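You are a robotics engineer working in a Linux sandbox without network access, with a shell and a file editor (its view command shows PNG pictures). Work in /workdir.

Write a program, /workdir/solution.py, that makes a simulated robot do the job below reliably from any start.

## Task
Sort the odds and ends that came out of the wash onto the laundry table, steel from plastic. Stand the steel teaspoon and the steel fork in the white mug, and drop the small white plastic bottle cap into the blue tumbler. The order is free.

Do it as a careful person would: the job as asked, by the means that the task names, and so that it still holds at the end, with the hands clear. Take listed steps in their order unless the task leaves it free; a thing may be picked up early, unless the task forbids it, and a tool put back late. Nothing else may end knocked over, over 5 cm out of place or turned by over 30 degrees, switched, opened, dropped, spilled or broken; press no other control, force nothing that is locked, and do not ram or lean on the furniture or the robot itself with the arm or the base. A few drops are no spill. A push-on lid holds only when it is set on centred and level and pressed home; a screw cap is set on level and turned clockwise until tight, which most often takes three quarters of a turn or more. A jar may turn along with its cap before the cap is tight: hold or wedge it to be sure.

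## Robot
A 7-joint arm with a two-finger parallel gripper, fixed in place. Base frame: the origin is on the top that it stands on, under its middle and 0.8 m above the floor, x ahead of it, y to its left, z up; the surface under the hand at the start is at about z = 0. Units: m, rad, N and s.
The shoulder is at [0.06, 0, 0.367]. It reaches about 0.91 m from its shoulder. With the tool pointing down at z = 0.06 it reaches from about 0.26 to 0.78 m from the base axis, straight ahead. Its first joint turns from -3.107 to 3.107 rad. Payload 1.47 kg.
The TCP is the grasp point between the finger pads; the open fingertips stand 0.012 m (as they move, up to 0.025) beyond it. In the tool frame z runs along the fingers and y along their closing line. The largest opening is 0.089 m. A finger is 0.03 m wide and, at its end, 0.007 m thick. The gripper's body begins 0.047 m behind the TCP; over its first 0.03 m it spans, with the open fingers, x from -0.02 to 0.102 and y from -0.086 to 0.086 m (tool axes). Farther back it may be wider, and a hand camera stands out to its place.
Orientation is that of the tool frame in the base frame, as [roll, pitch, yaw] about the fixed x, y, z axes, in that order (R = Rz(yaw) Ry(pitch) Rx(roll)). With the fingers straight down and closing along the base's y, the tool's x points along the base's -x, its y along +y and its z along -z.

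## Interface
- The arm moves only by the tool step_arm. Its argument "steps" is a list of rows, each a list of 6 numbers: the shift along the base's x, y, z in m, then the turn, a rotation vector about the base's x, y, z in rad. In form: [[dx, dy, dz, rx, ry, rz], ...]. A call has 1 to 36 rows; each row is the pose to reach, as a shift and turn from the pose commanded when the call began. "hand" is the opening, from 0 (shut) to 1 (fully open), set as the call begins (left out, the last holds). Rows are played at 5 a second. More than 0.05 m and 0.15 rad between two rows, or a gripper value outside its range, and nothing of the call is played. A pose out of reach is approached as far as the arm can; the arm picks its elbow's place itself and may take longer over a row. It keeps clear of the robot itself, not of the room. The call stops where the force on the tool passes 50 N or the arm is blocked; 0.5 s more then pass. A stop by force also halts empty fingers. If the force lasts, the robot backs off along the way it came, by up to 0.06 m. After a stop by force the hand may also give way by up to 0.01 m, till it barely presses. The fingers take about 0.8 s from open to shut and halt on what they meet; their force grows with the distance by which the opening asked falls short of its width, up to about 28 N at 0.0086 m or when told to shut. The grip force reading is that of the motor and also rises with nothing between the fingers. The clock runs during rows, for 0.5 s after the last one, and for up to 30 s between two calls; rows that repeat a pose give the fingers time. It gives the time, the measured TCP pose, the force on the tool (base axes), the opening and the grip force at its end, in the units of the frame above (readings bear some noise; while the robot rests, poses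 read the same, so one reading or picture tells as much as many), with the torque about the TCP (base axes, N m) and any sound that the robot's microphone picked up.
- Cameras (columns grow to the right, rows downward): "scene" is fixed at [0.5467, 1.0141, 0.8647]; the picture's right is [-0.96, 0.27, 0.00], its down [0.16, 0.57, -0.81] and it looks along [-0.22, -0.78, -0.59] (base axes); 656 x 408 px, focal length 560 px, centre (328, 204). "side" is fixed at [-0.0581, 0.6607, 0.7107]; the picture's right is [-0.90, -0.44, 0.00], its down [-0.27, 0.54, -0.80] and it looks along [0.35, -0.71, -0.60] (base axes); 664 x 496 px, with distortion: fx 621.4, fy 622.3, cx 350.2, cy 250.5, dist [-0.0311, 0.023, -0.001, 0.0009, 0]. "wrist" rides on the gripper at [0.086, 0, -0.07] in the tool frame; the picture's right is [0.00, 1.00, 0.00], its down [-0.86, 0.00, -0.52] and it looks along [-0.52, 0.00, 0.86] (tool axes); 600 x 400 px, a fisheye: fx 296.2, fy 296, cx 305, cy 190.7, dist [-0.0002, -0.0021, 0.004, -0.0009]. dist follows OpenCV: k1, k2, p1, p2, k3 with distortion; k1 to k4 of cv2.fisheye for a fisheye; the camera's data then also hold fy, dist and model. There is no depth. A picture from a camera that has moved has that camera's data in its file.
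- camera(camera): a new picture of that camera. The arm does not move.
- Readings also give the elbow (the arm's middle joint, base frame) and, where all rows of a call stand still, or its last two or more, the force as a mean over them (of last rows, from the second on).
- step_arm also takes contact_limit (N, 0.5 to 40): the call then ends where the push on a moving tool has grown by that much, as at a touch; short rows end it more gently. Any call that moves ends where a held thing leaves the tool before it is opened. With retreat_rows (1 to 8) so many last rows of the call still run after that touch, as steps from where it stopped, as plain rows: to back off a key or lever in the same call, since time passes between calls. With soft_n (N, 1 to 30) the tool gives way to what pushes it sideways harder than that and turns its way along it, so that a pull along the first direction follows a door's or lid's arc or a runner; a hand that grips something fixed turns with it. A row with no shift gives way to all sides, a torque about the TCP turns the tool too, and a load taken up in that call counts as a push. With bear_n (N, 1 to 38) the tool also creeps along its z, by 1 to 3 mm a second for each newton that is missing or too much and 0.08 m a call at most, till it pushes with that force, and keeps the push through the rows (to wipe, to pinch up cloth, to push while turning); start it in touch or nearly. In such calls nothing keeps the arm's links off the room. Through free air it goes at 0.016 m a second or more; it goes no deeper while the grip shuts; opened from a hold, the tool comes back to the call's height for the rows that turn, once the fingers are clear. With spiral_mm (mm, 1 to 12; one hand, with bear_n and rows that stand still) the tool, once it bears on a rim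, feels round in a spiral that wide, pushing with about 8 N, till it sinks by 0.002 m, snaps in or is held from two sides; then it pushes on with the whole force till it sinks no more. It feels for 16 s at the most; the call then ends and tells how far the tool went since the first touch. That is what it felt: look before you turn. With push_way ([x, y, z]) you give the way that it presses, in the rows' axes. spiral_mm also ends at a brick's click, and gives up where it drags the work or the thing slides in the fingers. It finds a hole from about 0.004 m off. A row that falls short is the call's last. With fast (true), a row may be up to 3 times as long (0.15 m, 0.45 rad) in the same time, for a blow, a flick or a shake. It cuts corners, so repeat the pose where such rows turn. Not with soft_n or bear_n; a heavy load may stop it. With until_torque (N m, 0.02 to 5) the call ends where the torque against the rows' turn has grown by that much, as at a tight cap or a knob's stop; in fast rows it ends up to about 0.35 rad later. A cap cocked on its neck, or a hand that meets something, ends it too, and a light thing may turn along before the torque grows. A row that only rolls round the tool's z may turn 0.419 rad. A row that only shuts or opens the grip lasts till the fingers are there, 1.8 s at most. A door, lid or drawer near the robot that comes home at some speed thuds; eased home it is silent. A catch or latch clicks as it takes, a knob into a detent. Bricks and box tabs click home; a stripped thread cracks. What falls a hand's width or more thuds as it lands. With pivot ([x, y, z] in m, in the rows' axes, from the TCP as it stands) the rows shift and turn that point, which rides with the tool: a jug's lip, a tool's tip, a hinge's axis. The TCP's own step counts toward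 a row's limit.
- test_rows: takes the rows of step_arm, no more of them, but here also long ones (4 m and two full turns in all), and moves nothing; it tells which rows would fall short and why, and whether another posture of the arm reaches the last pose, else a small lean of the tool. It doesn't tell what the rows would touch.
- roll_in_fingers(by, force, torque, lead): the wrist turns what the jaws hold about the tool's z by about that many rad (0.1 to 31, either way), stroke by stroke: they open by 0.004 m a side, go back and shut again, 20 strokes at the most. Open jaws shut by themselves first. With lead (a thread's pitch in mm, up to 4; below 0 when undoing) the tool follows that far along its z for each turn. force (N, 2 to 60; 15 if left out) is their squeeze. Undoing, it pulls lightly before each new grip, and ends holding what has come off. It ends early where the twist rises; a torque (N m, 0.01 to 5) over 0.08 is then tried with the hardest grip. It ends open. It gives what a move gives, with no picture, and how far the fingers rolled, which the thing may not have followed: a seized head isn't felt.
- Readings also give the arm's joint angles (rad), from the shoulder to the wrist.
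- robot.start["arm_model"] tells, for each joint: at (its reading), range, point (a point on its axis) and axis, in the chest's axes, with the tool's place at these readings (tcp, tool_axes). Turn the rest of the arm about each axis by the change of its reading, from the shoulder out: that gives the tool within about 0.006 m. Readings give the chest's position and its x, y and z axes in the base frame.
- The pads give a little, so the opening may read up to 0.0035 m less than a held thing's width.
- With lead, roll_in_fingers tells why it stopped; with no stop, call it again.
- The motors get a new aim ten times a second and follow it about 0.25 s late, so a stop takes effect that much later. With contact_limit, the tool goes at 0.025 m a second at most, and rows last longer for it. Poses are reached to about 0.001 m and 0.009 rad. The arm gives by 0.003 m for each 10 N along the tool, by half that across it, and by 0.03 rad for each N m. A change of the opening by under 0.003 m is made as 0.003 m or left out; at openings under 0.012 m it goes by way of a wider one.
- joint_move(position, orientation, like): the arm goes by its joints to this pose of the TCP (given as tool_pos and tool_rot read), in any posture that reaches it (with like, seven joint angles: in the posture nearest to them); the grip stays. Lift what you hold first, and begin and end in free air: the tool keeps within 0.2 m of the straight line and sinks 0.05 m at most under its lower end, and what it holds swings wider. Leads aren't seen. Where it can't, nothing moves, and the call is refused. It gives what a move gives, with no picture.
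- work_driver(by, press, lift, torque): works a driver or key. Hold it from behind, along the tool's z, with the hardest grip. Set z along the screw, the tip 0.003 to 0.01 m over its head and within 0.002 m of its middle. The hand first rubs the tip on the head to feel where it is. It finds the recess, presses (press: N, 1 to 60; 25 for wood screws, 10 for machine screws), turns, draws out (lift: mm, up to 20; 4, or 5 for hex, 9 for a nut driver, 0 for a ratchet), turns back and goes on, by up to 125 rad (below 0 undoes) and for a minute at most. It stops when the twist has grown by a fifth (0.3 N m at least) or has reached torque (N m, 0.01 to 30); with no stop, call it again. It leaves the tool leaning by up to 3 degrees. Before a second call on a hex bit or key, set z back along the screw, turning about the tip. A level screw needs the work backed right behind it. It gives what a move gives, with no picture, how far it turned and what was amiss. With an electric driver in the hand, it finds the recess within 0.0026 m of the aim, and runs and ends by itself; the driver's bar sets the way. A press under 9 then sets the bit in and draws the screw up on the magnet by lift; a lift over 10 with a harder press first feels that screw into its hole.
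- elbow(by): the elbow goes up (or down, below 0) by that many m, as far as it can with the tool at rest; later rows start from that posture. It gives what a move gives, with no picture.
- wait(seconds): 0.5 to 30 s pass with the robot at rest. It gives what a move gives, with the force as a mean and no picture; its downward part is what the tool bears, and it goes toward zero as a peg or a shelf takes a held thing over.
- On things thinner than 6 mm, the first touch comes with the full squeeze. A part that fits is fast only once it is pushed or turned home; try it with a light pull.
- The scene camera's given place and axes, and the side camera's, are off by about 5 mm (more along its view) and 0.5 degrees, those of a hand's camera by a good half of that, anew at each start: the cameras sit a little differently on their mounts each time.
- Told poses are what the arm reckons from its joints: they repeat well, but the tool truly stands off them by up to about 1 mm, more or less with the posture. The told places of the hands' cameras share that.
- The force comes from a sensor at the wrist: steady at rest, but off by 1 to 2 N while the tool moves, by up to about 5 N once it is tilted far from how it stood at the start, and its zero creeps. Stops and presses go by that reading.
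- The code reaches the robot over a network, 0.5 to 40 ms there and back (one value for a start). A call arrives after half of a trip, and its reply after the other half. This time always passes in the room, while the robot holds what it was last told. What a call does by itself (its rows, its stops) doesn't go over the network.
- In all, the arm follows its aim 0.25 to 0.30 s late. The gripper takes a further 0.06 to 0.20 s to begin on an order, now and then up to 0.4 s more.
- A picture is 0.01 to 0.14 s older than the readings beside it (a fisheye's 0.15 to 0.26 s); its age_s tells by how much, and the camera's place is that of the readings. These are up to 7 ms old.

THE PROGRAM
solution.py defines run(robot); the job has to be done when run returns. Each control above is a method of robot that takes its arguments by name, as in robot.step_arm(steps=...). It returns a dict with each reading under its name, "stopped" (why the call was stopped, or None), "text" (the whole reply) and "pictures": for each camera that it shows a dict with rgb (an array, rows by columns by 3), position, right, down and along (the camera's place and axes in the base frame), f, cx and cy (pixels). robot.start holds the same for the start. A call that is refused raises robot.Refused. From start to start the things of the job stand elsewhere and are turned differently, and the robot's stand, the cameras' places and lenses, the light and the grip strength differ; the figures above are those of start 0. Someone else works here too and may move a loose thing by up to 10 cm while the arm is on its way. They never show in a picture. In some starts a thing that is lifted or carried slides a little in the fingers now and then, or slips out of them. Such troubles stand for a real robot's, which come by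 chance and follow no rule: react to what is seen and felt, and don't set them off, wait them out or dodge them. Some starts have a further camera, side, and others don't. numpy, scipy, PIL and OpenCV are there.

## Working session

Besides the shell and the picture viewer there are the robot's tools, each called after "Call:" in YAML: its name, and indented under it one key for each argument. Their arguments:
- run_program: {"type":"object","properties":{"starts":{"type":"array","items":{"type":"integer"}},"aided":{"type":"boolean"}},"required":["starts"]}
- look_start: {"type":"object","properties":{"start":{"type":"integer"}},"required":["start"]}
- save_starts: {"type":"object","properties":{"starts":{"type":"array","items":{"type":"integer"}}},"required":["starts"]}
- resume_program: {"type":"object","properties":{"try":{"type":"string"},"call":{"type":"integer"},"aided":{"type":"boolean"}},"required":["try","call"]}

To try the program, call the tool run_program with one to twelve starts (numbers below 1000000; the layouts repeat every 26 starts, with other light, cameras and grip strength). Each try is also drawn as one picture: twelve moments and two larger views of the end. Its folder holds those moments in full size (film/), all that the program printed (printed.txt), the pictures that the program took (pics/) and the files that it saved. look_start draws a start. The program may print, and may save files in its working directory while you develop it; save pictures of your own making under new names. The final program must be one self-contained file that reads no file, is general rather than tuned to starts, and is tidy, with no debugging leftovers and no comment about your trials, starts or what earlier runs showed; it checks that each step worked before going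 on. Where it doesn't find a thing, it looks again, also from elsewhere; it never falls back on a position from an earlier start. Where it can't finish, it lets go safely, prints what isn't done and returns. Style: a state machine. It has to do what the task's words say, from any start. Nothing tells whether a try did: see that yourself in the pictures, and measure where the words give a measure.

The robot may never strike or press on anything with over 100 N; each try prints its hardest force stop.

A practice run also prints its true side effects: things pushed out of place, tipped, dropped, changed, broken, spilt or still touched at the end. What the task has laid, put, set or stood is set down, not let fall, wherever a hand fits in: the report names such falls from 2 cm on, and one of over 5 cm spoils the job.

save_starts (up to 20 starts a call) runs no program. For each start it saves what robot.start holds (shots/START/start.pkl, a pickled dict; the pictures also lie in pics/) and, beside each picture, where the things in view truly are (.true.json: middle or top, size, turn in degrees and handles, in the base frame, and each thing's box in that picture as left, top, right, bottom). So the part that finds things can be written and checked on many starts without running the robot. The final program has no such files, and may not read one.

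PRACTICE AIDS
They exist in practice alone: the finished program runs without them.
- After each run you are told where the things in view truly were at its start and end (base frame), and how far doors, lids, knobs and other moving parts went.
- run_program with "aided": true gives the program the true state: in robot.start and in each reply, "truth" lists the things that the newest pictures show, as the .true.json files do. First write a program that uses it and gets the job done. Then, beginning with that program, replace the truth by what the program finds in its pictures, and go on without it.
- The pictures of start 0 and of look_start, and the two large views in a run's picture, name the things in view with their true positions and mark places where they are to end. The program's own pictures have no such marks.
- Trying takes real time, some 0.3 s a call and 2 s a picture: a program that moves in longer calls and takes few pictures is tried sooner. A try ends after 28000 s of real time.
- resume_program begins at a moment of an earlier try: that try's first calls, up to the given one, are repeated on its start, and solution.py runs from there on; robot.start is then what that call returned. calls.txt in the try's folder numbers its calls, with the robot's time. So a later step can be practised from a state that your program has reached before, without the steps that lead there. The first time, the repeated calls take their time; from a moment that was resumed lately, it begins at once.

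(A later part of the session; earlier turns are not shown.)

```bash
cd /workdir && cat devlog.py; ls -la . src
```

```text
# development logging (never part of the final program)
import time as _t, pickle as _p, traceback as _tb
np.set_printoptions(precision=4,suppress=True,linewidth=200)
_N={'tumbler':'plastic tumbler','mug':'enamel mug','cap':'bottle cap','fork':'fork','teaspoon':'teaspoon'}
_L=open('log.txt','w'); _J={'n':0,'pic':0,'truth':{}}
def _log(*a): print(*a,file=_L,flush=True)
_call=Body.call
def _c(self,control,**k):
    try: r=_call(self,control,**k)
    except Setback as e:
        _log('   REFUSED',control,'q',self.q,'->',np.array(k.get('like',0)),np.array(k.get('position',0))); raise
    _J['n']+=1; R=self.reading; job=_J.get('job')
    tr={n:t for t in R.get('truth',[]) for n,m in _N.items() if t['name']==m}
    for n,t in tr.items():
        o=_J['truth'].get(n)
        if o and np.linalg.norm(np.subtract(o['centre'],t['centre']))>0.004 and not(job and job.holding and job.name==n): _log('   MOVED',n,o['centre'],'->',t['centre'],t['yaw'],t['tilt'])
    _J['truth'].update(tr)
    if control!='wait':
        extra=''
        if job and job.holding and job.name in tr:
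            t=tr[job.name]; c=apply(np.linalg.inv(self.tool),np.array(t['centre'])); off=((c-job.hold.spine.mean(0))*1000).round(1); extra=f" off={off}"
            if np.linalg.norm(off-_J.get('off',off*0))>4: extra+=' SLID'; _J['off']=off
        elif job and not job.holding: _J.pop('off',0)
        odd=[x for x in R if x not in _J.setdefault('keys',set(R)) and x not in('mean force','taken') and not x.startswith('joints allow')]
        for x in odd: extra+=f' {x}: {R.pop(x)}'
        _log(f"  {_J['n']} {control} {k.get('camera','')}{k.get('hand','')} cl={k.get('contact_limit','')} t={R['time']:.1f} p={np.array(R['tool_pos'])} f={np.array(R['contact_force'])} m={np.array(R['moment'])} w={R['grip_width']} g={R['grasp_force']}",
             ('dq=%.2f'%np.abs(self.q-k['like']).max()) if 'like' in k else '',str(r)[:90] if r else '',extra)
    return r
Body.call=_c
_obs=Job.observe
def _o(self,view):
    t0=_t.time(); seen=_obs(self,view); out=[]
    for n,t in self.room.things.items():
        tr=_J['truth'].get(n); e=''
        if tr:
            c=np.array(tr['centre'])[:2]
            if n=='mug': c=c-0.0147*heading(np.radians(tr['yaw']))[:2]; e=f" ears{len(t.ears)}{'' if any(np.cos(w-np.radians(tr['yaw']))>0.98 for w in t.ears) else 'MISS'}"
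            e=f" d={np.linalg.norm(c-t.at)*1000:.1f}"+e
            if isinstance(t,Utensil): e+=f" dy={(np.degrees(t.yaw)-tr['yaw']+180)%360-180:.0f}"
        out.append(f"{'*' if n in seen else ''}{n} s={t.score:.2f} e={t.error*1000:.1f}{e}"+('' if tr else f' {np.array(t.at)}'))
    _log('   OBS',' | '.join(out),f'{_t.time()-t0:.1f}s'); return seen
Job.observe=_o
_look=Job.look
def _lk(self,camera='wrist'):
    v=_look(self,camera)
    _p.dump(dict(picture=self.body.reading['pictures'][camera],balls=self.body.balls(self.load),room=self.room.__dict__|{'things':{n:t.__dict__ for n,t in self.room.things.items()}},truth=dict(_J['truth']),state=_J.get('state'),name=self.name,tool=self.body.tool,
        spine=self.hold.spine if self.holding else None,placed=set(self.placed),camera=camera),open(f"look_{_J['n']:03d}.pkl",'wb'))
    return v
Job.look=_lk
def _wrap(name):
    f=getattr(Job,name)
    def g(self):
        _J['job']=self; _J['state']=name; _log('STATE',name,self.name)
        try: r=f(self)
        except Setback as e: _log('SETBACK',e); raise
        if name=='approach' and self.hold:
            T=self.hold.line[-1]; u=self.hold.thing
            if isinstance(u,Utensil): a=heading(u.yaw); _log(f'   HOLD pitch {np.degrees(np.arcsin(T[:3,2]@a)):.0f}{"B" if T[:3,0]@a>0 else "A"} w={self.hold.width:.4f} shift={self.shifting} spine={self.hold.spine.ravel()}')
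        return r
    setattr(Job,name,g)
for _s in State: _wrap(_s.name.lower())
def print(*a,**k):
    __import__('builtins').print(*a,**k) if k or _J.setdefault('pr',[]).append(1) or len(_J['pr'])<8 else None
def run(robot):
    _J['truth'].update({n:t for t in robot.start.get('truth',[]) for n,m in _N.items() if t['name']==m})
    Job(robot).run()
.:
total 188
drwxr-xr-x  7 agent agent  4096 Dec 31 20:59 .
drwxr-xr-x 22 root  root   4096 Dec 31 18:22 ..
-rw-r--r--  1 agent agent   218 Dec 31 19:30 build.py
-rw-r--r--  1 agent agent  2354 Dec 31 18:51 carve.py
-rw-r--r--  1 agent agent  2028 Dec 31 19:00 dev.py
-rw-r--r--  1 agent agent  4084 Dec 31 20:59 devlog.py
-rw-r--r--  1 agent agent  1654 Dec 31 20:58 lib.py
-rw-r--r--  1 agent agent  1040 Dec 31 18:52 ov.py
drwxr-xr-x  2 agent agent  4096 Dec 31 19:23 pics
-rw-r--r--  1 agent agent  2199 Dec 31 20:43 probe.py
drwxr-xr-x 22 agent agent  4096 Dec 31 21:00 runs
-rwxr-xr-x  1 agent agent   259 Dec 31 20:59 sh.sh
drwxr-xr-x 67 agent agent  4096 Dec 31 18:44 shots
-rw-r--r--  1 agent agent 75135 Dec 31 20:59 solution.py
drwxr-xr-x  2 agent agent  4096 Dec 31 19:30 src
drwxr-xr-x  3 agent agent  4096 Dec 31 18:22 start0
-rw-r--r--  1 agent agent   762 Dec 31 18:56 t1.py
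-rw-r--r--  1 agent agent   785 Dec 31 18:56 t2.py
-rw-r--r--  1 agent agent  1901 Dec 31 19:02 t3.py
-rw-r--r--  1 agent agent  1496 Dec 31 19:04 t4.py
-rw-r--r--  1 agent agent  3021 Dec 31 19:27 t5.py
-rw-r--r--  1 agent agent  1351 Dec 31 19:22 t6.py
-rw-r--r--  1 agent agent   618 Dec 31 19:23 t7.py
-rw-r--r--  1 agent agent  1446 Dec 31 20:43 t8.py
-rw-r--r--  1 agent agent   322 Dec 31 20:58 t9.py
-rw-r--r--  1 agent agent   575 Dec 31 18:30 tab.py
-rw-r--r--  1 agent agent  2697 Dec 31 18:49 wall.py
-rw-r--r--  1 agent agent  3852 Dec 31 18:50 walls.pkl

src:
total 96
drwxr-xr-x 2 agent agent  4096 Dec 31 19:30 .
drwxr-xr-x 7 agent agent  4096 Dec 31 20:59 ..
-rw-r--r-- 1 agent agent   974 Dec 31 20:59 0_head.py
-rw-r--r-- 1 agent agent  6335 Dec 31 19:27 a_arm.py
-rw-r--r-- 1 agent agent 12379 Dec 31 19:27 b_room.py
-rw-r--r-- 1 agent agent  4733 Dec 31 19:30 c_things.py
-rw-r--r-- 1 agent agent 18707 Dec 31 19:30 d_vision.py
-rw-r--r-- 1 agent agent 10885 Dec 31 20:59 e_plans.py
-rw-r--r-- 1 agent agent  3582 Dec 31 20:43 f_body.py
-rw-r--r-- 1 agent agent 13440 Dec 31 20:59 g_job.py
```

```bash
cd /workdir/runs/017_start8 && head -c 60000 log.txt > log_head.txt; tail -c 600 log.txt; echo; echo ======; cut -c1-170 log_head.txt | grep -v OBS | awk 'NR<=125' | grep -v "^  [0-9]* \(joint_move\|camera\)" | head -70; ls -la .link; ls
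```

```text
E aim cap
STATE recover cap
STATE aim cap
STATE recover cap
STATE aim cap
STATE recover cap
STATE aim cap
STATE recover cap
STATE aim cap
STATE recover cap
STATE aim cap
STATE recover cap
STATE aim cap
STATE recover cap
STATE aim cap
STATE recover cap
STATE aim cap
STATE recover cap
STATE aim cap
STATE recover cap
STATE aim cap
STATE recover cap
STATE aim cap
STATE recover cap
STATE aim cap
STATE recover cap
STATE aim cap
STATE recover cap
STATE aim cap
STATE recover cap
STATE aim cap
STATE recover cap
STATE aim cap
STATE recover cap
STATE aim cap
STATE recover cap
STATE aim cap
STATE recover 
======
STATE survey None
STATE choose None
STATE inspect cap
STATE approach cap
  10 step_arm 0.6067415730337079 cl= t=20.0 p=[ 0.4396 -0.0145  0.1607] f=[0.1 0.4 0.2] m=[-0.07  0.02 -0.03] w=0.054 g=0.0   
STATE grasp cap
  14 step_arm  cl=5.0 t=28.9 p=[ 0.4081 -0.0593  0.0334] f=[0.  0.1 0.2] m=[-0.01  0.01  0.  ] w=0.054 g=0.0   
  15 step_arm  cl=2.0 t=30.5 p=[ 0.4082 -0.0607  0.0277] f=[-0.1  0.2  0. ] m=[-0.03  0.    0.  ] w=0.054 g=0.0   
   MOVED cap [0.408, -0.056, 0.008] -> [0.41, -0.06, 0.008] 94.0 0
  16 step_arm 0.31460674157303375 cl= t=32.2 p=[ 0.4081 -0.0607  0.0278] f=[-0.2  0.2  0.2] m=[-0.03 -0.01  0.  ] w=0.0345 g=16.6   
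  17 step_arm  cl= t=34.8 p=[ 0.408  -0.0596  0.1409] f=[-0.1  0.  -0.1] m=[-0.01 -0.02  0.  ] w=0.0345 g=16.5    off=[-2.1 -0.5  0.2]
STATE aim cap
STATE survey cap
STATE aim cap
STATE survey cap
STATE aim cap
STATE survey cap
STATE aim cap
STATE survey cap
STATE aim cap
STATE survey cap
STATE aim cap
STATE survey cap
STATE aim cap
STATE survey cap
STATE aim cap
STATE recover cap
STATE aim cap
STATE recover cap
STATE aim cap
STATE recover cap
STATE aim cap
STATE recover cap
STATE aim cap
STATE recover cap
STATE aim cap
STATE recover cap
STATE aim cap
STATE recover cap
STATE aim cap
STATE recover cap
STATE aim cap
STATE recover cap
STATE aim cap
STATE recover cap
STATE aim cap
STATE recover cap
STATE aim cap
STATE recover cap
STATE aim cap
STATE recover cap
STATE aim cap
STATE recover cap
STATE aim cap
STATE recover cap
STATE aim cap
STATE recover cap
STATE aim cap
STATE recover cap
STATE aim cap
STATE recover cap
STATE aim cap
STATE recover cap
STATE aim cap
STATE recover cap
STATE aim cap
STATE recover cap
STATE aim cap
STATE recover cap
STATE aim cap
total 512
drwxr-xr-x 2 agent agent 4096 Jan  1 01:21 .
drwxr-xr-x 4 agent agent 4096 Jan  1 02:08 ..
-rw-r--r-- 1 agent agent 2556 Jan  1  1970 answer0
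-rw-r--r-- 1 agent agent 3204 Jan  1  1970 answer1
-rw-r--r-- 1 agent agent 3546 Jan  1  1970 answer10
-rw-r--r-- 1 agent agent 3365 Jan  1  1970 answer11
-rw-r--r-- 1 agent agent 3425 Jan  1  1970 answer12
-rw-r--r-- 1 agent agent 2612 Jan  1  1970 answer13
-rw-r--r-- 1 agent agent 3477 Jan  1  1970 answer14
-rw-r--r-- 1 agent agent 3481 Jan  1  1970 answer15
-rw-r--r-- 1 agent agent 3557 Jan  1  1970 answer16
-rw-r--r-- 1 agent agent 3484 Jan  1  1970 answer17
-rw-r--r-- 1 agent agent 1781 Jan  1  1970 answer18
-rw-r--r-- 1 agent agent 1849 Jan  1  1970 answer19
-rw-r--r-- 1 agent agent 3256 Jan  1  1970 answer2
-rw-r--r-- 1 agent agent 1038 Jan  1  1970 answer20
-rw-r--r-- 1 agent agent 2727 Jan  1  1970 answer21
-rw-r--r-- 1 agent agent 2795 Jan  1  1970 answer22
-rw-r--r-- 1 agent agent 1986 Jan  1  1970 answer23
-rw-r--r-- 1 agent agent 1790 Jan  1  1970 answer24
-rw-r--r-- 1 agent agent 1846 Jan  1  1970 answer25
-rw-r--r-- 1 agent agent 1039 Jan  1  1970 answer26
-rw-r--r-- 1 agent agent 2902 Jan  1  1970 answer27
-rw-r--r-- 1 agent agent 2799 Jan  1  1970 answer28
-rw-r--r-- 1 agent agent 1986 Jan  1  1970 answer29
-rw-r--r-- 1 agent agent 2441 Jan  1  1970 answer3
-rw-r--r-- 1 agent agent 1786 Jan  1  1970 answer30
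-rw-r--r-- 1 agent agent 1843 Jan  1  1970 answer31
-rw-r--r-- 1 agent agent 1038 Jan  1  1970 answer32
-rw-r--r-- 1 agent agent 2901 Jan  1  1970 answer33
-rw-r--r-- 1 agent agent 2944 Jan  1  1970 answer34
-rw-r--r-- 1 agent agent 2131 Jan  1  1970 answer35
-rw-r--r-- 1 agent agent 1797 Jan  1  1970 answer36
-rw-r--r-- 1 agent agent 1850 Jan  1  1970 answer37
-rw-r--r-- 1 agent agent 1039 Jan  1  1970 answer38
-rw-r--r-- 1 agent agent 2900 Jan  1  1970 answer39
-rw-r--r-- 1 agent agent 1928 Jan  1  1970 answer4
-rw-r--r-- 1 agent agent 2942 Jan  1  1970 answer40
-rw-r--r-- 1 agent agent 2131 Jan  1  1970 answer41
-rw-r--r-- 1 agent agent 1795 Jan  1  1970 answer42
-rw-r--r-- 1 agent agent 1848 Jan  1  1970 answer43
-rw-r--r-- 1 agent agent 1039 Jan  1  1970 answer44
-rw-r--r-- 1 agent agent 2882 Jan  1  1970 answer45
-rw-r--r-- 1 agent agent 2950 Jan  1  1970 answer46
-rw-r--r-- 1 agent agent 2131 Jan  1  1970 answer47
-rw-r--r-- 1 agent agent 1782 Jan  1  1970 answer48
-rw-r--r-- 1 agent agent 1846 Jan  1  1970 answer49
-rw-r--r-- 1 agent agent 1996 Jan  1  1970 answer5
-rw-r--r-- 1 agent agent 1037 Jan  1  1970 answer50
-rw-r--r-- 1 agent agent 2884 Jan  1  1970 answer51
-rw-r--r-- 1 agent agent 2950 Jan  1  1970 answer52
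-rw-r--r-- 1 agent agent 2131 Jan  1  1970 answer53
-rw-r--r-- 1 agent agent 1783 Jan  1  1970 answer54
-rw-r--r-- 1 agent agent 1849 Jan  1  1970 answer55
-rw-r--r-- 1 agent agent 1038 Jan  1  1970 answer56
-rw-r--r-- 1 agent agent 2738 Jan  1  1970 answer57
-rw-r--r-- 1 agent agent 2802 Jan  1  1970 answer58
-rw-r--r-- 1 agent agent 1985 Jan  1  1970 answer59
-rw-r--r-- 1 agent agent 1263 Jan  1  1970 answer6
-rw-r--r-- 1 agent agent 1784 Jan  1  1970 answer60
-rw-r--r-- 1 agent agent 1850 Jan  1  1970 answer61
-rw-r--r-- 1 agent agent 1039 Jan  1  1970 answer62
-rw-r--r-- 1 agent agent 3291 Jan  1  1970 answer7
-rw-r--r-- 1 agent agent 3341 Jan  1  1970 answer8
-rw-r--r-- 1 agent agent 2611 Jan  1  1970 answer9
-rw-r--r-- 1 agent agent  351 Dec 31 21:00 call1
-rw-r--r-- 1 agent agent  116 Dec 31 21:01 call10
-rw-r--r-- 1 agent agent  364 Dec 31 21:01 call11
-rw-r--r-- 1 agent agent   57 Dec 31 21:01 call12
-rw-r--r-- 1 agent agent   62 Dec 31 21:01 call13
-rw-r--r-- 1 agent agent 1472 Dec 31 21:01 call14
-rw-r--r-- 1 agent agent  799 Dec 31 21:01 call15
-rw-r--r-- 1 agent agent  117 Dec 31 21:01 call16
-rw-r--r-- 1 agent agent 1441 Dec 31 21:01 call17
-rw-r--r-- 1 agent agent  352 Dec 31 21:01 call18
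-rw-r--r-- 1 agent agent   57 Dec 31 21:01 call19
-rw-r--r-- 1 agent agent   57 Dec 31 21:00 call2
-rw-r--r-- 1 agent agent   62 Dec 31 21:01 call20
-rw-r--r-- 1 agent agent  354 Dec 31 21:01 call21
-rw-r--r-- 1 agent agent   57 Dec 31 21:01 call22
-rw-r--r-- 1 agent agent   62 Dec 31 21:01 call23
-rw-r--r-- 1 agent agent  352 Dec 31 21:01 call24
-rw-r--r-- 1 agent agent   57 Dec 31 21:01 call25
-rw-r--r-- 1 agent agent   62 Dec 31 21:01 call26
-rw-r--r-- 1 agent agent  359 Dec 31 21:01 call27
-rw-r--r-- 1 agent agent   57 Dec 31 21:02 call28
-rw-r--r-- 1 agent agent   62 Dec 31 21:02 call29
-rw-r--r-- 1 agent agent   62 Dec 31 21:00 call3
-rw-r--r-- 1 agent agent  353 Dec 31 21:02 call30
-rw-r--r-- 1 agent agent   57 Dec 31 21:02 call31
-rw-r--r-- 1 agent agent   62 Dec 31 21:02 call32
-rw-r--r-- 1 agent agent  358 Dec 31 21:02 call33
-rw-r--r-- 1 agent agent   57 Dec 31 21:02 call34
-rw-r--r-- 1 agent agent   62 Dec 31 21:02 call35
-rw-r--r-- 1 agent agent  353 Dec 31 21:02 call36
-rw-r--r-- 1 agent agent   57 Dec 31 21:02 call37
-rw-r--r-- 1 agent agent   62 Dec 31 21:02 call38
-rw-r--r-- 1 agent agent  354 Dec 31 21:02 call39
-rw-r--r-- 1 agent agent  356 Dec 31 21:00 call4
-rw-r--r-- 1 agent agent   57 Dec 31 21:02 call40
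-rw-r--r-- 1 agent agent   62 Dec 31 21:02 call41
-rw-r--r-- 1 agent agent  351 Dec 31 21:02 call42
-rw-r--r-- 1 agent agent   57 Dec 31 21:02 call43
-rw-r--r-- 1 agent agent   62 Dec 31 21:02 call44
-rw-r--r-- 1 agent agent  353 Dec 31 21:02 call45
-rw-r--r-- 1 agent agent   57 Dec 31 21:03 call46
-rw-r--r-- 1 agent agent   62 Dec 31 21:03 call47
-rw-r--r-- 1 agent agent  354 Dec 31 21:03 call48
-rw-r--r-- 1 agent agent   57 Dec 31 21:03 call49
-rw-r--r-- 1 agent agent   57 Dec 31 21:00 call5
-rw-r--r-- 1 agent agent   62 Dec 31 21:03 call50
-rw-r--r-- 1 agent agent  358 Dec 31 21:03 call51
-rw-r--r-- 1 agent agent   57 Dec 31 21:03 call52
-rw-r--r-- 1 agent agent   62 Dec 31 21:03 call53
-rw-r--r-- 1 agent agent  351 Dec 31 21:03 call54
-rw-r--r-- 1 agent agent   57 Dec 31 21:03 call55
-rw-r--r-- 1 agent agent   62 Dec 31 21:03 call56
-rw-r--r-- 1 agent agent  355 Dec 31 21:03 call57
-rw-r--r-- 1 agent agent   57 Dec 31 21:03 call58
-rw-r--r-- 1 agent agent   62 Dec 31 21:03 call59
-rw-r--r-- 1 agent agent   62 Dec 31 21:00 call6
-rw-r--r-- 1 agent agent  352 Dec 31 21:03 call60
-rw-r--r-- 1 agent agent   57 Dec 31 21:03 call61
-rw-r--r-- 1 agent agent   62 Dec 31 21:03 call62
-rw-r--r-- 1 agent agent  355 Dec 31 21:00 call7
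-rw-r--r-- 1 agent agent   57 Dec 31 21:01 call8
-rw-r--r-- 1 agent agent   62 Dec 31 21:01 call9
-rw-r--r-- 1 agent agent    0 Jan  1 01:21 end
-rw-r--r-- 1 agent agent    5 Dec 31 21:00 pid
-rw-r--r-- 1 agent agent    0 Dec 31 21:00 up
log.txt
log_head.txt
look_003.pkl
look_006.pkl
look_009.pkl
look_013.pkl
look_020.pkl
look_023.pkl
look_026.pkl
look_029.pkl
look_032.pkl
look_035.pkl
look_038.pkl
look_041.pkl
look_044.pkl
look_047.pkl
look_050.pkl
look_053.pkl
look_056.pkl
look_059.pkl
look_062.pkl
pics
printed.txt
solution.py
```

```bash
cd /workdir && cat src/0_head.py src/f_body.py src/g_job.py
```

```text
"""Stand the teaspoon and the fork in the white mug, and drop the bottle cap into the blue tumbler."""

from collections import Counter
from dataclasses import dataclass, replace
from enum import Enum, auto
from functools import lru_cache
from itertools import islice, product

import cv2
import numpy as np
from scipy.ndimage import distance_transform_edt
from scipy.sparse.csgraph import dijkstra
from scipy.spatial.transform import Rotation

PLATE = ((-0.14, -0.125, 0.072), (0.14, 0.218, 0.1))    # the plate that the arm stands on
STAND_MARGIN = 0.008
JOINT_MARGIN = 0.1
JOINT_WEIGHT = np.array([1.5, 1.5, 1.2, 1.2, 0.8, 0.8, 0.5])
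TABLE_DEPTH = 0.55
TABLE_SPAN = (-0.3, 0.85)
TRAVEL_HEIGHT = 0.115                                   # hand and load stay above this between places
CARRY_CEILING = 0.32
WOOD_TINT = np.array([0.22, -0.48])                     # log colour ratios of the table top in white light
MUG_FLOOR = 0.006
PINCH_OPENING = 0.033
CAP_OPENING = 0.054
# ---------------------------------------------------------------- moving

class Setback(Exception):
    """A step that did not go as planned."""


class Refusal(Setback):
    """A call that the robot did not carry out."""


class Body:
    """The robot's controls, with its newest readings."""

    def __init__(self, robot):
        self.robot, self.reading, self.arm = robot, robot.start, Arm(robot.start)

    @property
    def q(self):
        return np.array(self.reading["joint angles"])

    @property
    def tool(self):
        return pose(self.reading["tool_pos"], Rotation.from_euler("xyz", self.reading["tool_rot"]).as_matrix())

    @property
    def width(self):
        return self.reading["grip_width"]

    def balls(self, load=None):
        """Balls that cover the arm, the hand and its load as they stand."""
        hand = hand_balls(self.width) if load is None else np.vstack([hand_balls(self.width), load])
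        return np.vstack([np.c_[self.arm.link_balls(self.arm.frames(self.q))[0], LINK_BALLS[:, 4]],
                          np.c_[apply(self.tool, hand[:, :3]), hand[:, 3]]])

    def call(self, control, **arguments):
        """Works a control. Gives why it stopped short, or None."""
        try:
            self.reading = {**self.reading, **getattr(self.robot, control)(**arguments)}
        except self.robot.Refused as refusal:
            raise Refusal(f"{control} was refused: {refusal}") from None
        return self.reading["stopped"]

    def picture(self, camera):
        self.call("wait", seconds=0.5)
        self.call("camera", camera=camera)
        return self.reading["pictures"][camera]

    def grip(self, opening):
        self.call("step_arm", steps=[[0.0] * 6], hand=min(1.0, opening / MAX_OPENING))

    def slide(self, goals, step=0.015, **options):
        """Straight through these tool poses, step metres a row. Gives why it stopped short, or None."""
        start = self.tool
        corners = [np.zeros(6)] + [np.r_[T[:3, 3] - start[:3, 3],
                                         Rotation.from_matrix(T[:3, :3] @ start[:3, :3].T).as_rotvec()] for T in goals]
        lengths = np.linalg.norm(np.diff(corners, axis=0) * (1, 1, 1, 0.3, 0.3, 0.3), axis=1)
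        step = max(step, lengths.sum() / (36 - len(goals)))
        rows = [np.linspace(a, b, int(length / step) + 2)[1:] for a, b, length in zip(corners, corners[1:], lengths)]
        return self.call("step_arm", steps=np.vstack(rows).tolist(), **options)

    def move(self, goals, **options):
        """Like slide, for a move that has to arrive."""
        stopped = self.slide(goals, **options)
        if stopped or np.linalg.norm(self.tool[:3, 3] - goals[-1][:3, 3]) > 0.004:
            raise Setback(f"the hand did not arrive: {stopped or 'out of reach'}")

    def swing(self, goal, longest=1.2):
        """By the joints straight to this posture, in pieces; a piece that is refused is tried in shorter ones."""
        for q in np.linspace(self.q, goal, int(np.abs(goal - self.q).max() / longest) + 2)[1:]:
            T = self.arm.tool_pose(q)[0]
            try:
                stopped = self.call("joint_move", position=T[:3, 3].tolist(), like=q.tolist(),
                                    orientation=Rotation.from_matrix(T[:3, :3]).as_euler("xyz").tolist())
            except Refusal:
                stopped = self.swing(q, longest / 3) if longest > 0.2 else self.slide([T])
            if stopped or np.linalg.norm(self.tool[:3, 3] - T[:3, 3]) > 0.01:
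                raise Setback(f"the arm did not arrive: {stopped or 'out of reach'}")
# ---------------------------------------------------------------- the job

class State(Enum):
    SURVEY = auto()       # look over the table
    CHOOSE = auto()       # pick the next thing to work on
    INSPECT = auto()      # look at it from close by
    APPROACH = auto()     # bring the hand over it
    GRASP = auto()        # go down, shut the jaws and lift
    AIM = auto()          # look at the mug or tumbler that it is meant for
    DELIVER = auto()      # put it in there
    SET_DOWN = auto()     # stand it up, or lay it where it can be taken better
    VERIFY = auto()       # see that it is in
    RECOVER = auto()      # come back to free air after a setback
    FINISH = auto()       # take the hand away and report


GOALS = {"cap": "tumbler", "teaspoon": "mug", "fork": "mug"}
VESSELS = ("tumbler", "mug")
MAX_SETBACKS = 8
ALL_WAYS = np.radians(np.arange(0, 360, 30))


class Job:
    """The state machine. Each state is the method of its name, and gives the next state."""

    def __init__(self, robot):
        self.body = Body(robot)
        views = [View(picture, self.body.balls()) for picture in robot.start["pictures"].values()]
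        self.room = Room(*find_wall(views)[:2])
        self.planner = Planner(self.body.arm, self.room)
        self.fixed_cameras = [camera for camera in robot.start["pictures"] if camera != "wrist"]
        self.views = [view.balance(self.room) for view in views]
        self.room.tray = find_patch(views, self.room, "pink", 0.035)
        self.name = None              # the thing in work
        self.hold = None              # how it is, or is about to be, held
        self.holding = False
        self.shifting = False         # whether it has to be set down again first
        self.way_out = []             # the poses that lead from the work back to free air
        self.placed = set()
        self.setbacks = Counter()
        for view in sorted(views, key=lambda view: not view.fisheye):
            self.observe(view)

    def run(self):
        state = State.SURVEY
        while state is not None:
            try:
                state = getattr(self, state.name.lower())()
            except Setback as setback:
                print(f"{self.name or 'start'}, {state.name.lower()}: {setback}")
                self.setbacks[self.name] += 1
                state = State.RECOVER if sum(self.setbacks.values()) < 5 * MAX_SETBACKS else None

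    # ---- looking

    @property
    def load(self):
        return self.hold.balls if self.holding else None

    def look(self, camera="wrist"):
        return View(self.body.picture(camera), self.body.balls(self.load)).balance(self.room)

    def observe(self, view):
        """Brings the loose things' places up to date. Gives the names of those that the view shows."""
        things, seen, others = self.room.things, set(), []
        for name in SHAPES:
            if name in self.placed or (self.holding and name == self.name):
                continue
            old = things.get(name)
            new = old and find(view, self.room, name, others, old.at, 0.015 + 2 * old.error)
            if old and not new and view.error_at(old.middle) < 0.006 and view.share_seen(old, others) > 0.9:
                old = things.pop(name) and None
            if not old:
                new = find(view, self.room, name, others)
            if new:
                seen.add(name)
                things[name] = merged(old, new)
            if name in things:
                others.append(new or old)
        return seen

    def watch(self, target, distance, slants=(0, 15, 30), ways=ALL_WAYS, skip=()):
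        """Brings the hand's camera before the target and looks. Gives the view, and what it shows."""
        for extra in (0, 0.06, 0.12):
            if self.reach(viewpoints(self.room, target, distance + extra, slants, ways, self.load, skip)):
                view = self.look()
                self.views = [view] + self.views[:5]
                return view, self.observe(view)
        return None, set()

    def close_look(self, name):
        """Whether the thing is where it was thought to be, or near; its place is then known well."""
        for slants in ((0, 15, 30, 45), (35,)):
            if name in self.room.things:
                thing = self.room.things[name]
                distance = 0.27 if name in VESSELS else 0.25
                if name in self.watch(thing.middle, distance, slants, skip=(name,))[1]:
                    return True
        self.room.things.pop(name, None)
        return False

    def bare(self, points):
        """Whether some view shows plain wood at all these points."""
        return np.max([sample(view.maps["wood"], view.project(points)) for view in self.views if view.fisheye],
                      0, initial=0).min() > 0.3

    # ---- moving

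    def options(self, candidates, opening, load, skip=(), near=None):
        """The candidates, each a line or a hold with its cost, that the arm can run; each with its postures."""
        candidates = list(candidates)
        lines = [plan.line if isinstance(plan, Hold) else plan for plan, _ in candidates]
        for i, postures in self.planner.options(lines, [cost for _, cost in candidates],
                                                self.body.q if near is None else near, opening, load, skip):
            yield candidates[i][0], postures

    def travel(self, posture):
        """Goes through free air to this posture, if there is a way."""
        route = self.planner.route(self.body.q, posture, self.body.width, self.load)
        if route is None:
            return False
        for waypoint in route:
            self.body.swing(waypoint)
            self.check_grip()
        return True

    def reach(self, candidates, opening=None, skip=()):
        """Goes to the beginning of the best of these lines, and gives it; None if there is none."""
        for line, postures in islice(self.options(candidates, opening or self.body.width, self.load, skip), 4):
            if self.travel(postures[0]):
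                return line
        return None

    def check_grip(self):
        if self.holding and self.body.width < self.least_width:
            self.holding = False
            raise Setback("it slipped out of the fingers")

    @property
    def least_width(self):
        """The opening under which the jaws are empty."""
        return 0.001 if isinstance(self.hold.thing, Utensil) else self.squeeze + 0.001

    @property
    def squeeze(self):
        """The opening to ask for: shut on steel, a little under its width on thin plastic."""
        return 0.0 if isinstance(self.hold.thing, Utensil) else self.hold.width - 0.006

    @property
    def opening(self):
        """The opening with which the fingers go round the thing in work."""
        return {"cap": CAP_OPENING, "tumbler": MAX_OPENING}.get(self.name, PINCH_OPENING)

    def descend(self, line, feel, beyond):
        """Runs the line, feeling its way over the last stretch and a little beyond. Gives whether it touched."""
        self.way_out = line[-2::-1]
        end, way = line[-1], unit(line[-1][:3, 3] - line[-2][:3, 3])
        self.body.move(line[:-1] + [shifted(end, -way * feel)], contact_limit=5.0)
        self.check_grip()
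        return bool(self.body.slide([shifted(end, way * beyond)], step=0.0015, contact_limit=2.0))

    def rise(self):
        """Back along the line to free air."""
        ahead = [T for T in self.way_out if T[2, 3] > self.body.tool[2, 3]]
        if ahead:
            self.body.move(ahead)
        self.way_out = []

    def let_go(self):
        self.body.grip(self.opening)
        self.holding = False
        self.body.call("wait", seconds=0.5)
        self.rise()

    # ---- the states

    def survey(self):
        def unsure():
            return [name for name in SHAPES if name not in self.placed and not (self.holding and name == self.name)
                    and (name not in self.room.things or self.room.things[name].error > 0.009)]

        for u, from_wall, slants in ((0.25, 0.2, (0, 15)), (0.27, 0.36, (0, 15)), (0.1, 0.14, (0, 15, 30)),
                                     (0.45, 0.15, (0, 15, 30)), (0.15, 0.3, (45,))):
            view, _ = self.watch(self.room.to_base(u, self.room.wall - from_wall), 0.36, slants)
            if not unsure():
                break
        return State.AIM if self.holding else State.CHOOSE

    def choose(self):
        tumbler = self.room.things.get("tumbler")
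        todo = ["tumbler" if name == "cap" and tumbler and tumbler.lying is not None else name
                for name in GOALS if name not in self.placed]
        todo = [name for name in todo if self.setbacks[name] < MAX_SETBACKS]
        if not todo:
            return State.FINISH
        self.name = min(todo, key=lambda name: self.setbacks[name] // 4)
        return State.INSPECT

    def inspect(self):
        if not (self.close_look(self.name) and all(name in self.room.things for name in VESSELS)):
            self.setbacks[self.name] += 1
            return State.SURVEY
        return State.APPROACH

    def holds(self):
        """The ways to take the thing in work, best first, with their postures and whether they only shift it."""
        name, room = self.name, self.room
        if name in ("cap", "tumbler"):
            candidates = cap_holds(room, name) if name == "cap" else lying_holds(room, name)
            for hold, postures in islice(self.options(candidates, self.opening, None, (name,)), 4):
                yield hold, postures, name == "tumbler"
            return
        for hold, postures in islice(self.options(handle_holds(room, name), self.opening, None, (name,)), 8):
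            if next(self.options(into_mug(hold, room), self.opening, hold.balls, (name, "in mug"), postures[0]), None):
                yield hold, postures, False
        for hold, postures in islice(self.options(shifting_holds(room, name), self.opening, None, (name,)), 4):
            yield hold, postures, True

    def approach(self):
        self.body.grip(self.opening)
        for self.hold, postures, self.shifting in self.holds():
            if self.travel(postures[0]):
                break
        else:
            raise Setback("the hand has no way to it")
        before = dict(self.room.things)
        self.observe(self.look())
        for name, old in before.items():
            new = self.room.things.get(name)
            if new is None or np.abs(new.points() - old.points()).max() > 0.004 + old.error + new.error:
                raise Setback(f"the {name} is not where it was")
        return State.GRASP

    def grasp(self):
        line = self.hold.line
        if isinstance(self.hold.thing, Utensil):
            self.descend(line, 0.006, 0.006)
            line[-1] = self.body.tool
        else:
            self.descend(line, 0.006, 0.0)
        self.body.grip(self.squeeze)
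        if not self.least_width < self.body.width < self.hold.width + 0.004:
            raise Setback(f"the jaws shut to {self.body.width:.4f} m, not to {self.hold.width:.4f} m")
        self.holding = True
        del self.room.things[self.name]
        self.rise()
        self.check_grip()
        return State.SET_DOWN if self.shifting else State.AIM

    def aim(self):
        if not self.close_look(GOALS[self.name]):
            self.setbacks[self.name] += 1
            return State.SURVEY if self.setbacks[self.name] < MAX_SETBACKS else State.RECOVER
        return State.DELIVER

    def deliver(self):
        vessel = GOALS[self.name]
        lines = (over_tumbler if self.name == "cap" else into_mug)(self.hold, self.room)
        line = self.reach(lines, self.opening, ("in " + vessel,))
        if not line:
            raise Setback(f"the hand has no way to the {vessel}")
        self.descend(line, 0.012, 0.0 if self.name == "cap" else 0.01)
        if self.body.tool[2, 3] - line[-1][2, 3] > 0.03:
            raise Setback(f"it is stuck high in the {vessel}")
        self.check_grip()
        self.let_go()
        self.placed.add(self.name)
        if vessel == "mug":
            top, bottom = apply(line[-1], self.hold.spine)
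            self.room.standing[self.name] = np.arctan2(*(top - bottom)[1::-1])
        return State.VERIFY

    def set_down(self):
        if self.name == "tumbler":
            lines = upright_on_table(self.hold, self.room)
        else:
            lines = onto_free_place(self.hold, self.room, self.bare)
        line = self.reach(lines, self.opening)
        if not line:
            raise Setback("there is no free place for it")
        self.descend(line, 0.012, 0.008)
        self.room.things[self.name] = self.hold.set_down_at(self.body.tool)
        self.let_go()
        return State.CHOOSE

    def verify(self):
        vessel = self.room.things[GOALS[self.name]]
        self.watch(vessel.middle, 0.3, (0, 15), skip=(GOALS[self.name],))
        return State.CHOOSE

    def recover(self):
        if not self.holding and self.way_out:
            self.body.grip(self.opening)
        self.rise()
        self.check_grip()
        if self.holding:
            return State.SET_DOWN if self.shifting else State.AIM
        return State.CHOOSE

    def finish(self):
        for name, vessel in GOALS.items():
            if name not in self.placed:
                print(f"Not done: the {name} is not in the {vessel}.")


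def run(robot):
    Job(robot).run()
```

```bash
cd /workdir && head -c 30000 runs/017_start8/log_head.txt | awk '!/^STATE (aim|recover) cap/ || c++<20' > runs/017_start8/keep.txt && rm runs/017_start8/log.txt runs/017_start8/log_head.txt && mv runs/017_start8/keep.txt runs/017_start8/log.txt
sed -i 's/^def _log(\*a): print(\*a,file=_L,flush=True)/def _log(*a):\n    if _L.tell()>2e6: raise SystemExit("log too long")\n    print(*a,file=_L,flush=True)/' devlog.py
df -h /workdir; cat runs/017_start8/printed.txt | head; grep OBS runs/017_start8/log.txt | cut -c1-220 | head -30; cat sh.sh lib.py t9.py
```

```text
Filesystem      Size  Used Avail Use% Mounted on
/dev/vda        252G  2.1G   80G   3% /
   OBS *mug s=0.74 e=6.6 [0.5221 0.0366] | *cap s=0.88 e=5.8 d=5.4 | *teaspoon s=0.90 e=7.2 d=6.9 dy=1 6.9s
   OBS *mug s=0.74 e=6.6 [0.5221 0.0366] | *cap s=0.88 e=5.8 d=5.4 | *teaspoon s=0.90 e=7.2 d=6.9 dy=1 | *tumbler s=0.71 e=11.1 d=6.3 | *fork s=0.88 e=14.3 d=2.8 dy=0 4.6s
   OBS *mug s=0.74 e=6.6 [0.5221 0.0366] | *cap s=0.88 e=5.8 d=5.4 | *teaspoon s=0.90 e=7.2 d=6.9 dy=1 | *tumbler s=0.65 e=9.9 d=2.1 | *fork s=0.86 e=16.0 d=2.9 dy=0 2.8s
   OBS *mug s=0.53 e=4.1 d=7.8 ears10 | *cap s=0.86 e=4.0 d=7.2 | *teaspoon s=0.93 e=4.3 d=2.3 dy=0 | *tumbler s=0.42 e=11.8 d=3.2 | *fork s=0.96 e=4.3 d=6.6 dy=1 1.6s
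   OBS *mug s=0.53 e=4.1 d=7.8 ears8 | *cap s=0.86 e=4.0 d=7.2 | *teaspoon s=0.92 e=4.0 d=7.0 dy=-0 | *tumbler s=0.45 e=3.6 d=1.1 | fork s=0.96 e=4.3 d=6.6 dy=1 1.4s
   OBS *mug s=0.46 e=3.2 d=4.7 ears8 | *cap s=0.80 e=2.7 d=3.9 | *teaspoon s=0.87 e=4.5 d=3.8 dy=-0 | *tumbler s=0.46 e=14.8 d=32.2 | *fork s=0.89 e=3.9 d=6.1 dy=1 1.2s
   OBS *mug s=0.46 e=3.2 d=4.7 ears6 | *cap s=0.87 e=2.5 d=3.0 | *teaspoon s=0.89 e=4.4 d=5.6 dy=1 | tumbler s=0.46 e=14.8 d=32.2 | fork s=0.89 e=3.9 d=6.1 dy=1 0.8s
   OBS mug s=0.46 e=3.2 d=4.7 ears6 | teaspoon s=0.89 e=4.4 d=5.6 dy=1 | fork s=0.89 e=3.9 d=6.1 dy=1 0.8s
   OBS *mug s=0.58 e=4.1 d=6.8 ears6 | *teaspoon s=0.94 e=4.3 d=3.8 dy=0 | *fork s=0.96 e=4.3 d=7.3 dy=1 | *tumbler s=0.59 e=5.8 d=4.4 0.7s
   OBS mug s=0.58 e=4.1 d=6.8 ears6 | teaspoon s=0.94 e=4.3 d=3.8 dy=0 | fork s=0.96 e=4.3 d=7.3 dy=1 0.8s
   OBS *mug s=0.57 e=4.1 d=6.9 ears6 | *teaspoon s=0.93 e=4.3 d=4.2 dy=1 | *fork s=0.96 e=4.3 d=7.1 dy=1 | *tumbler s=0.59 e=5.8 d=4.9 0.9s
   OBS mug s=0.57 e=4.1 d=6.9 ears6 | teaspoon s=0.93 e=4.3 d=4.2 dy=1 | fork s=0.96 e=4.3 d=7.1 dy=1 0.7s
   OBS *mug s=0.58 e=4.1 d=6.5 ears6 | *teaspoon s=0.93 e=4.3 d=4.4 dy=1 | *fork s=0.96 e=4.3 d=7.5 dy=1 | *tumbler s=0.60 e=5.8 d=4.7 1.0s
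   OBS mug s=0.58 e=4.1 d=6.5 ears6 | teaspoon s=0.93 e=4.3 d=4.4 dy=1 | fork s=0.96 e=4.3 d=7.5 dy=1 0.7s
   OBS *mug s=0.56 e=4.1 d=6.9 ears6 | *teaspoon s=0.93 e=4.3 d=4.1 dy=0 | *fork s=0.96 e=4.3 d=7.1 dy=1 | *tumbler s=0.61 e=5.8 d=4.4 0.8s
   OBS mug s=0.56 e=4.1 d=6.9 ears6 | teaspoon s=0.93 e=4.3 d=4.1 dy=0 | fork s=0.96 e=4.3 d=7.1 dy=1 0.8s
   OBS *mug s=0.56 e=4.1 d=6.9 ears6 | *teaspoon s=0.93 e=4.3 d=4.4 dy=1 | *fork s=0.96 e=4.3 d=7.5 dy=1 | *tumbler s=0.59 e=5.8 d=4.4 0.7s
   OBS mug s=0.56 e=4.1 d=6.9 ears6 | teaspoon s=0.93 e=4.3 d=4.4 dy=1 | fork s=0.96 e=4.3 d=7.5 dy=1 0.8s
   OBS *mug s=0.58 e=4.1 d=6.9 ears6 | *teaspoon s=0.93 e=4.3 d=4.7 dy=1 | *fork s=0.96 e=4.3 d=7.8 dy=1 | *tumbler s=0.61 e=5.8 d=4.4 0.8s
   OBS mug s=0.58 e=4.1 d=6.9 ears6 | teaspoon s=0.93 e=4.3 d=4.7 dy=1 | fork s=0.96 e=4.3 d=7.8 dy=1 0.7s
   OBS *mug s=0.57 e=4.1 d=6.6 ears6 | *teaspoon s=0.94 e=4.3 d=3.9 dy=0 | *fork s=0.96 e=4.3 d=7.4 dy=1 | *tumbler s=0.60 e=5.8 d=4.4 0.7s
   OBS mug s=0.57 e=4.1 d=6.6 ears6 | teaspoon s=0.94 e=4.3 d=3.9 dy=0 | fork s=0.96 e=4.3 d=7.4 dy=1 0.8s
#!/bin/bash
# short view of a log: sh.sh RUN [all]
f=$(ls -d /workdir/runs/$1* | tail -1)/log.txt
if [ "$2" = all ]; then grep -v 'camera wrist' $f | cut -c1-${3:-210}; else grep -E 'SETBACK|SLID|MOVED|HOLD|NOTE|blocked|leant|left' $f | cut -c1-${3:-210}; fi
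import glob as _g
for _f in sorted(_g.glob('/workdir/src/*.py')): exec(compile(open(_f).read(),_f,'exec'))
from dev import load,starts,save,tile,pic
np.set_printoptions(precision=3,suppress=True,linewidth=200)
NAMES={'tumbler':'plastic tumbler','mug':'enamel mug','cap':'bottle cap','fork':'fork','teaspoon':'teaspoon'}
def rballs(arm,q,op):
    F=arm.frames(q); hb=hand_balls(op)
    return np.vstack([np.c_[arm.link_balls(F)[0],LINK_BALLS[:,4]],np.c_[apply(F[0,6]@arm.tool,hb[:,:3]),hb[:,3]]])
def layout(l):
    T={}
    for s in starts():
        if s%26==l: T.update(load(s)[1])
    out={}
    for n,t in NAMES.items():
        if t in T:
            c=T[t]['centre']; yaw=np.radians(T[t]['yaw'])
            if n=='mug': c=np.array(c)-0.0147*heading(yaw); out[n]=replace(SHAPES[n],at=tuple(c[:2]),ears=(yaw-0.26,yaw,yaw+0.26))
            elif n in('fork','teaspoon'): out[n]=replace(SHAPES[n],at=tuple(c[:2]),yaw=yaw)
            else: out[n]=replace(SHAPES[n],at=tuple(c[:2]),lying=(np.radians(94) if c[2]<0.05 and n=='tumbler' else None))
    if 'mug' not in out and 'mug' in T:
        yaw=np.radians(T['mug']['yaw']); out['mug']=replace(SHAPES['mug'],at=tuple(T['mug']['top'][:2]),ears=(yaw-0.26,yaw,yaw+0.26))
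    return out
import pickle
def look(fn):
    d=pickle.load(open(fn,'rb')); r=d['room']; room=Room(r['angle'],r['wall']); room.tray=r['tray']; room.standing=r['standing']
    room.things={n:replace(SHAPES[n],**{k:v for k,v in t.items() if hasattr(SHAPES[n],k)}) for n,t in r['things'].items()}
    return View(d['picture'],d['balls']).balance(room),room,d
def looks(run): return sorted(_g.glob(f'/workdir/runs/{run}*/look_*.pkl'))
from lib import *
import sys
ims=[]
for fn in looks(sys.argv[1]):
    if fn[-7:-4] in sys.argv[2:]:
        v,room,d=look(fn); im=v.rgb.copy()[:400,:600].copy(); cv2.putText(im,fn[-7:-4]+' '+str(d['state'])+' '+str(d['name']),(5,20),0,0.6,(255,255,0),2); ims.append(im)
save('pics/a.png',tile(ims,3 if len(ims)>4 else 2))
```

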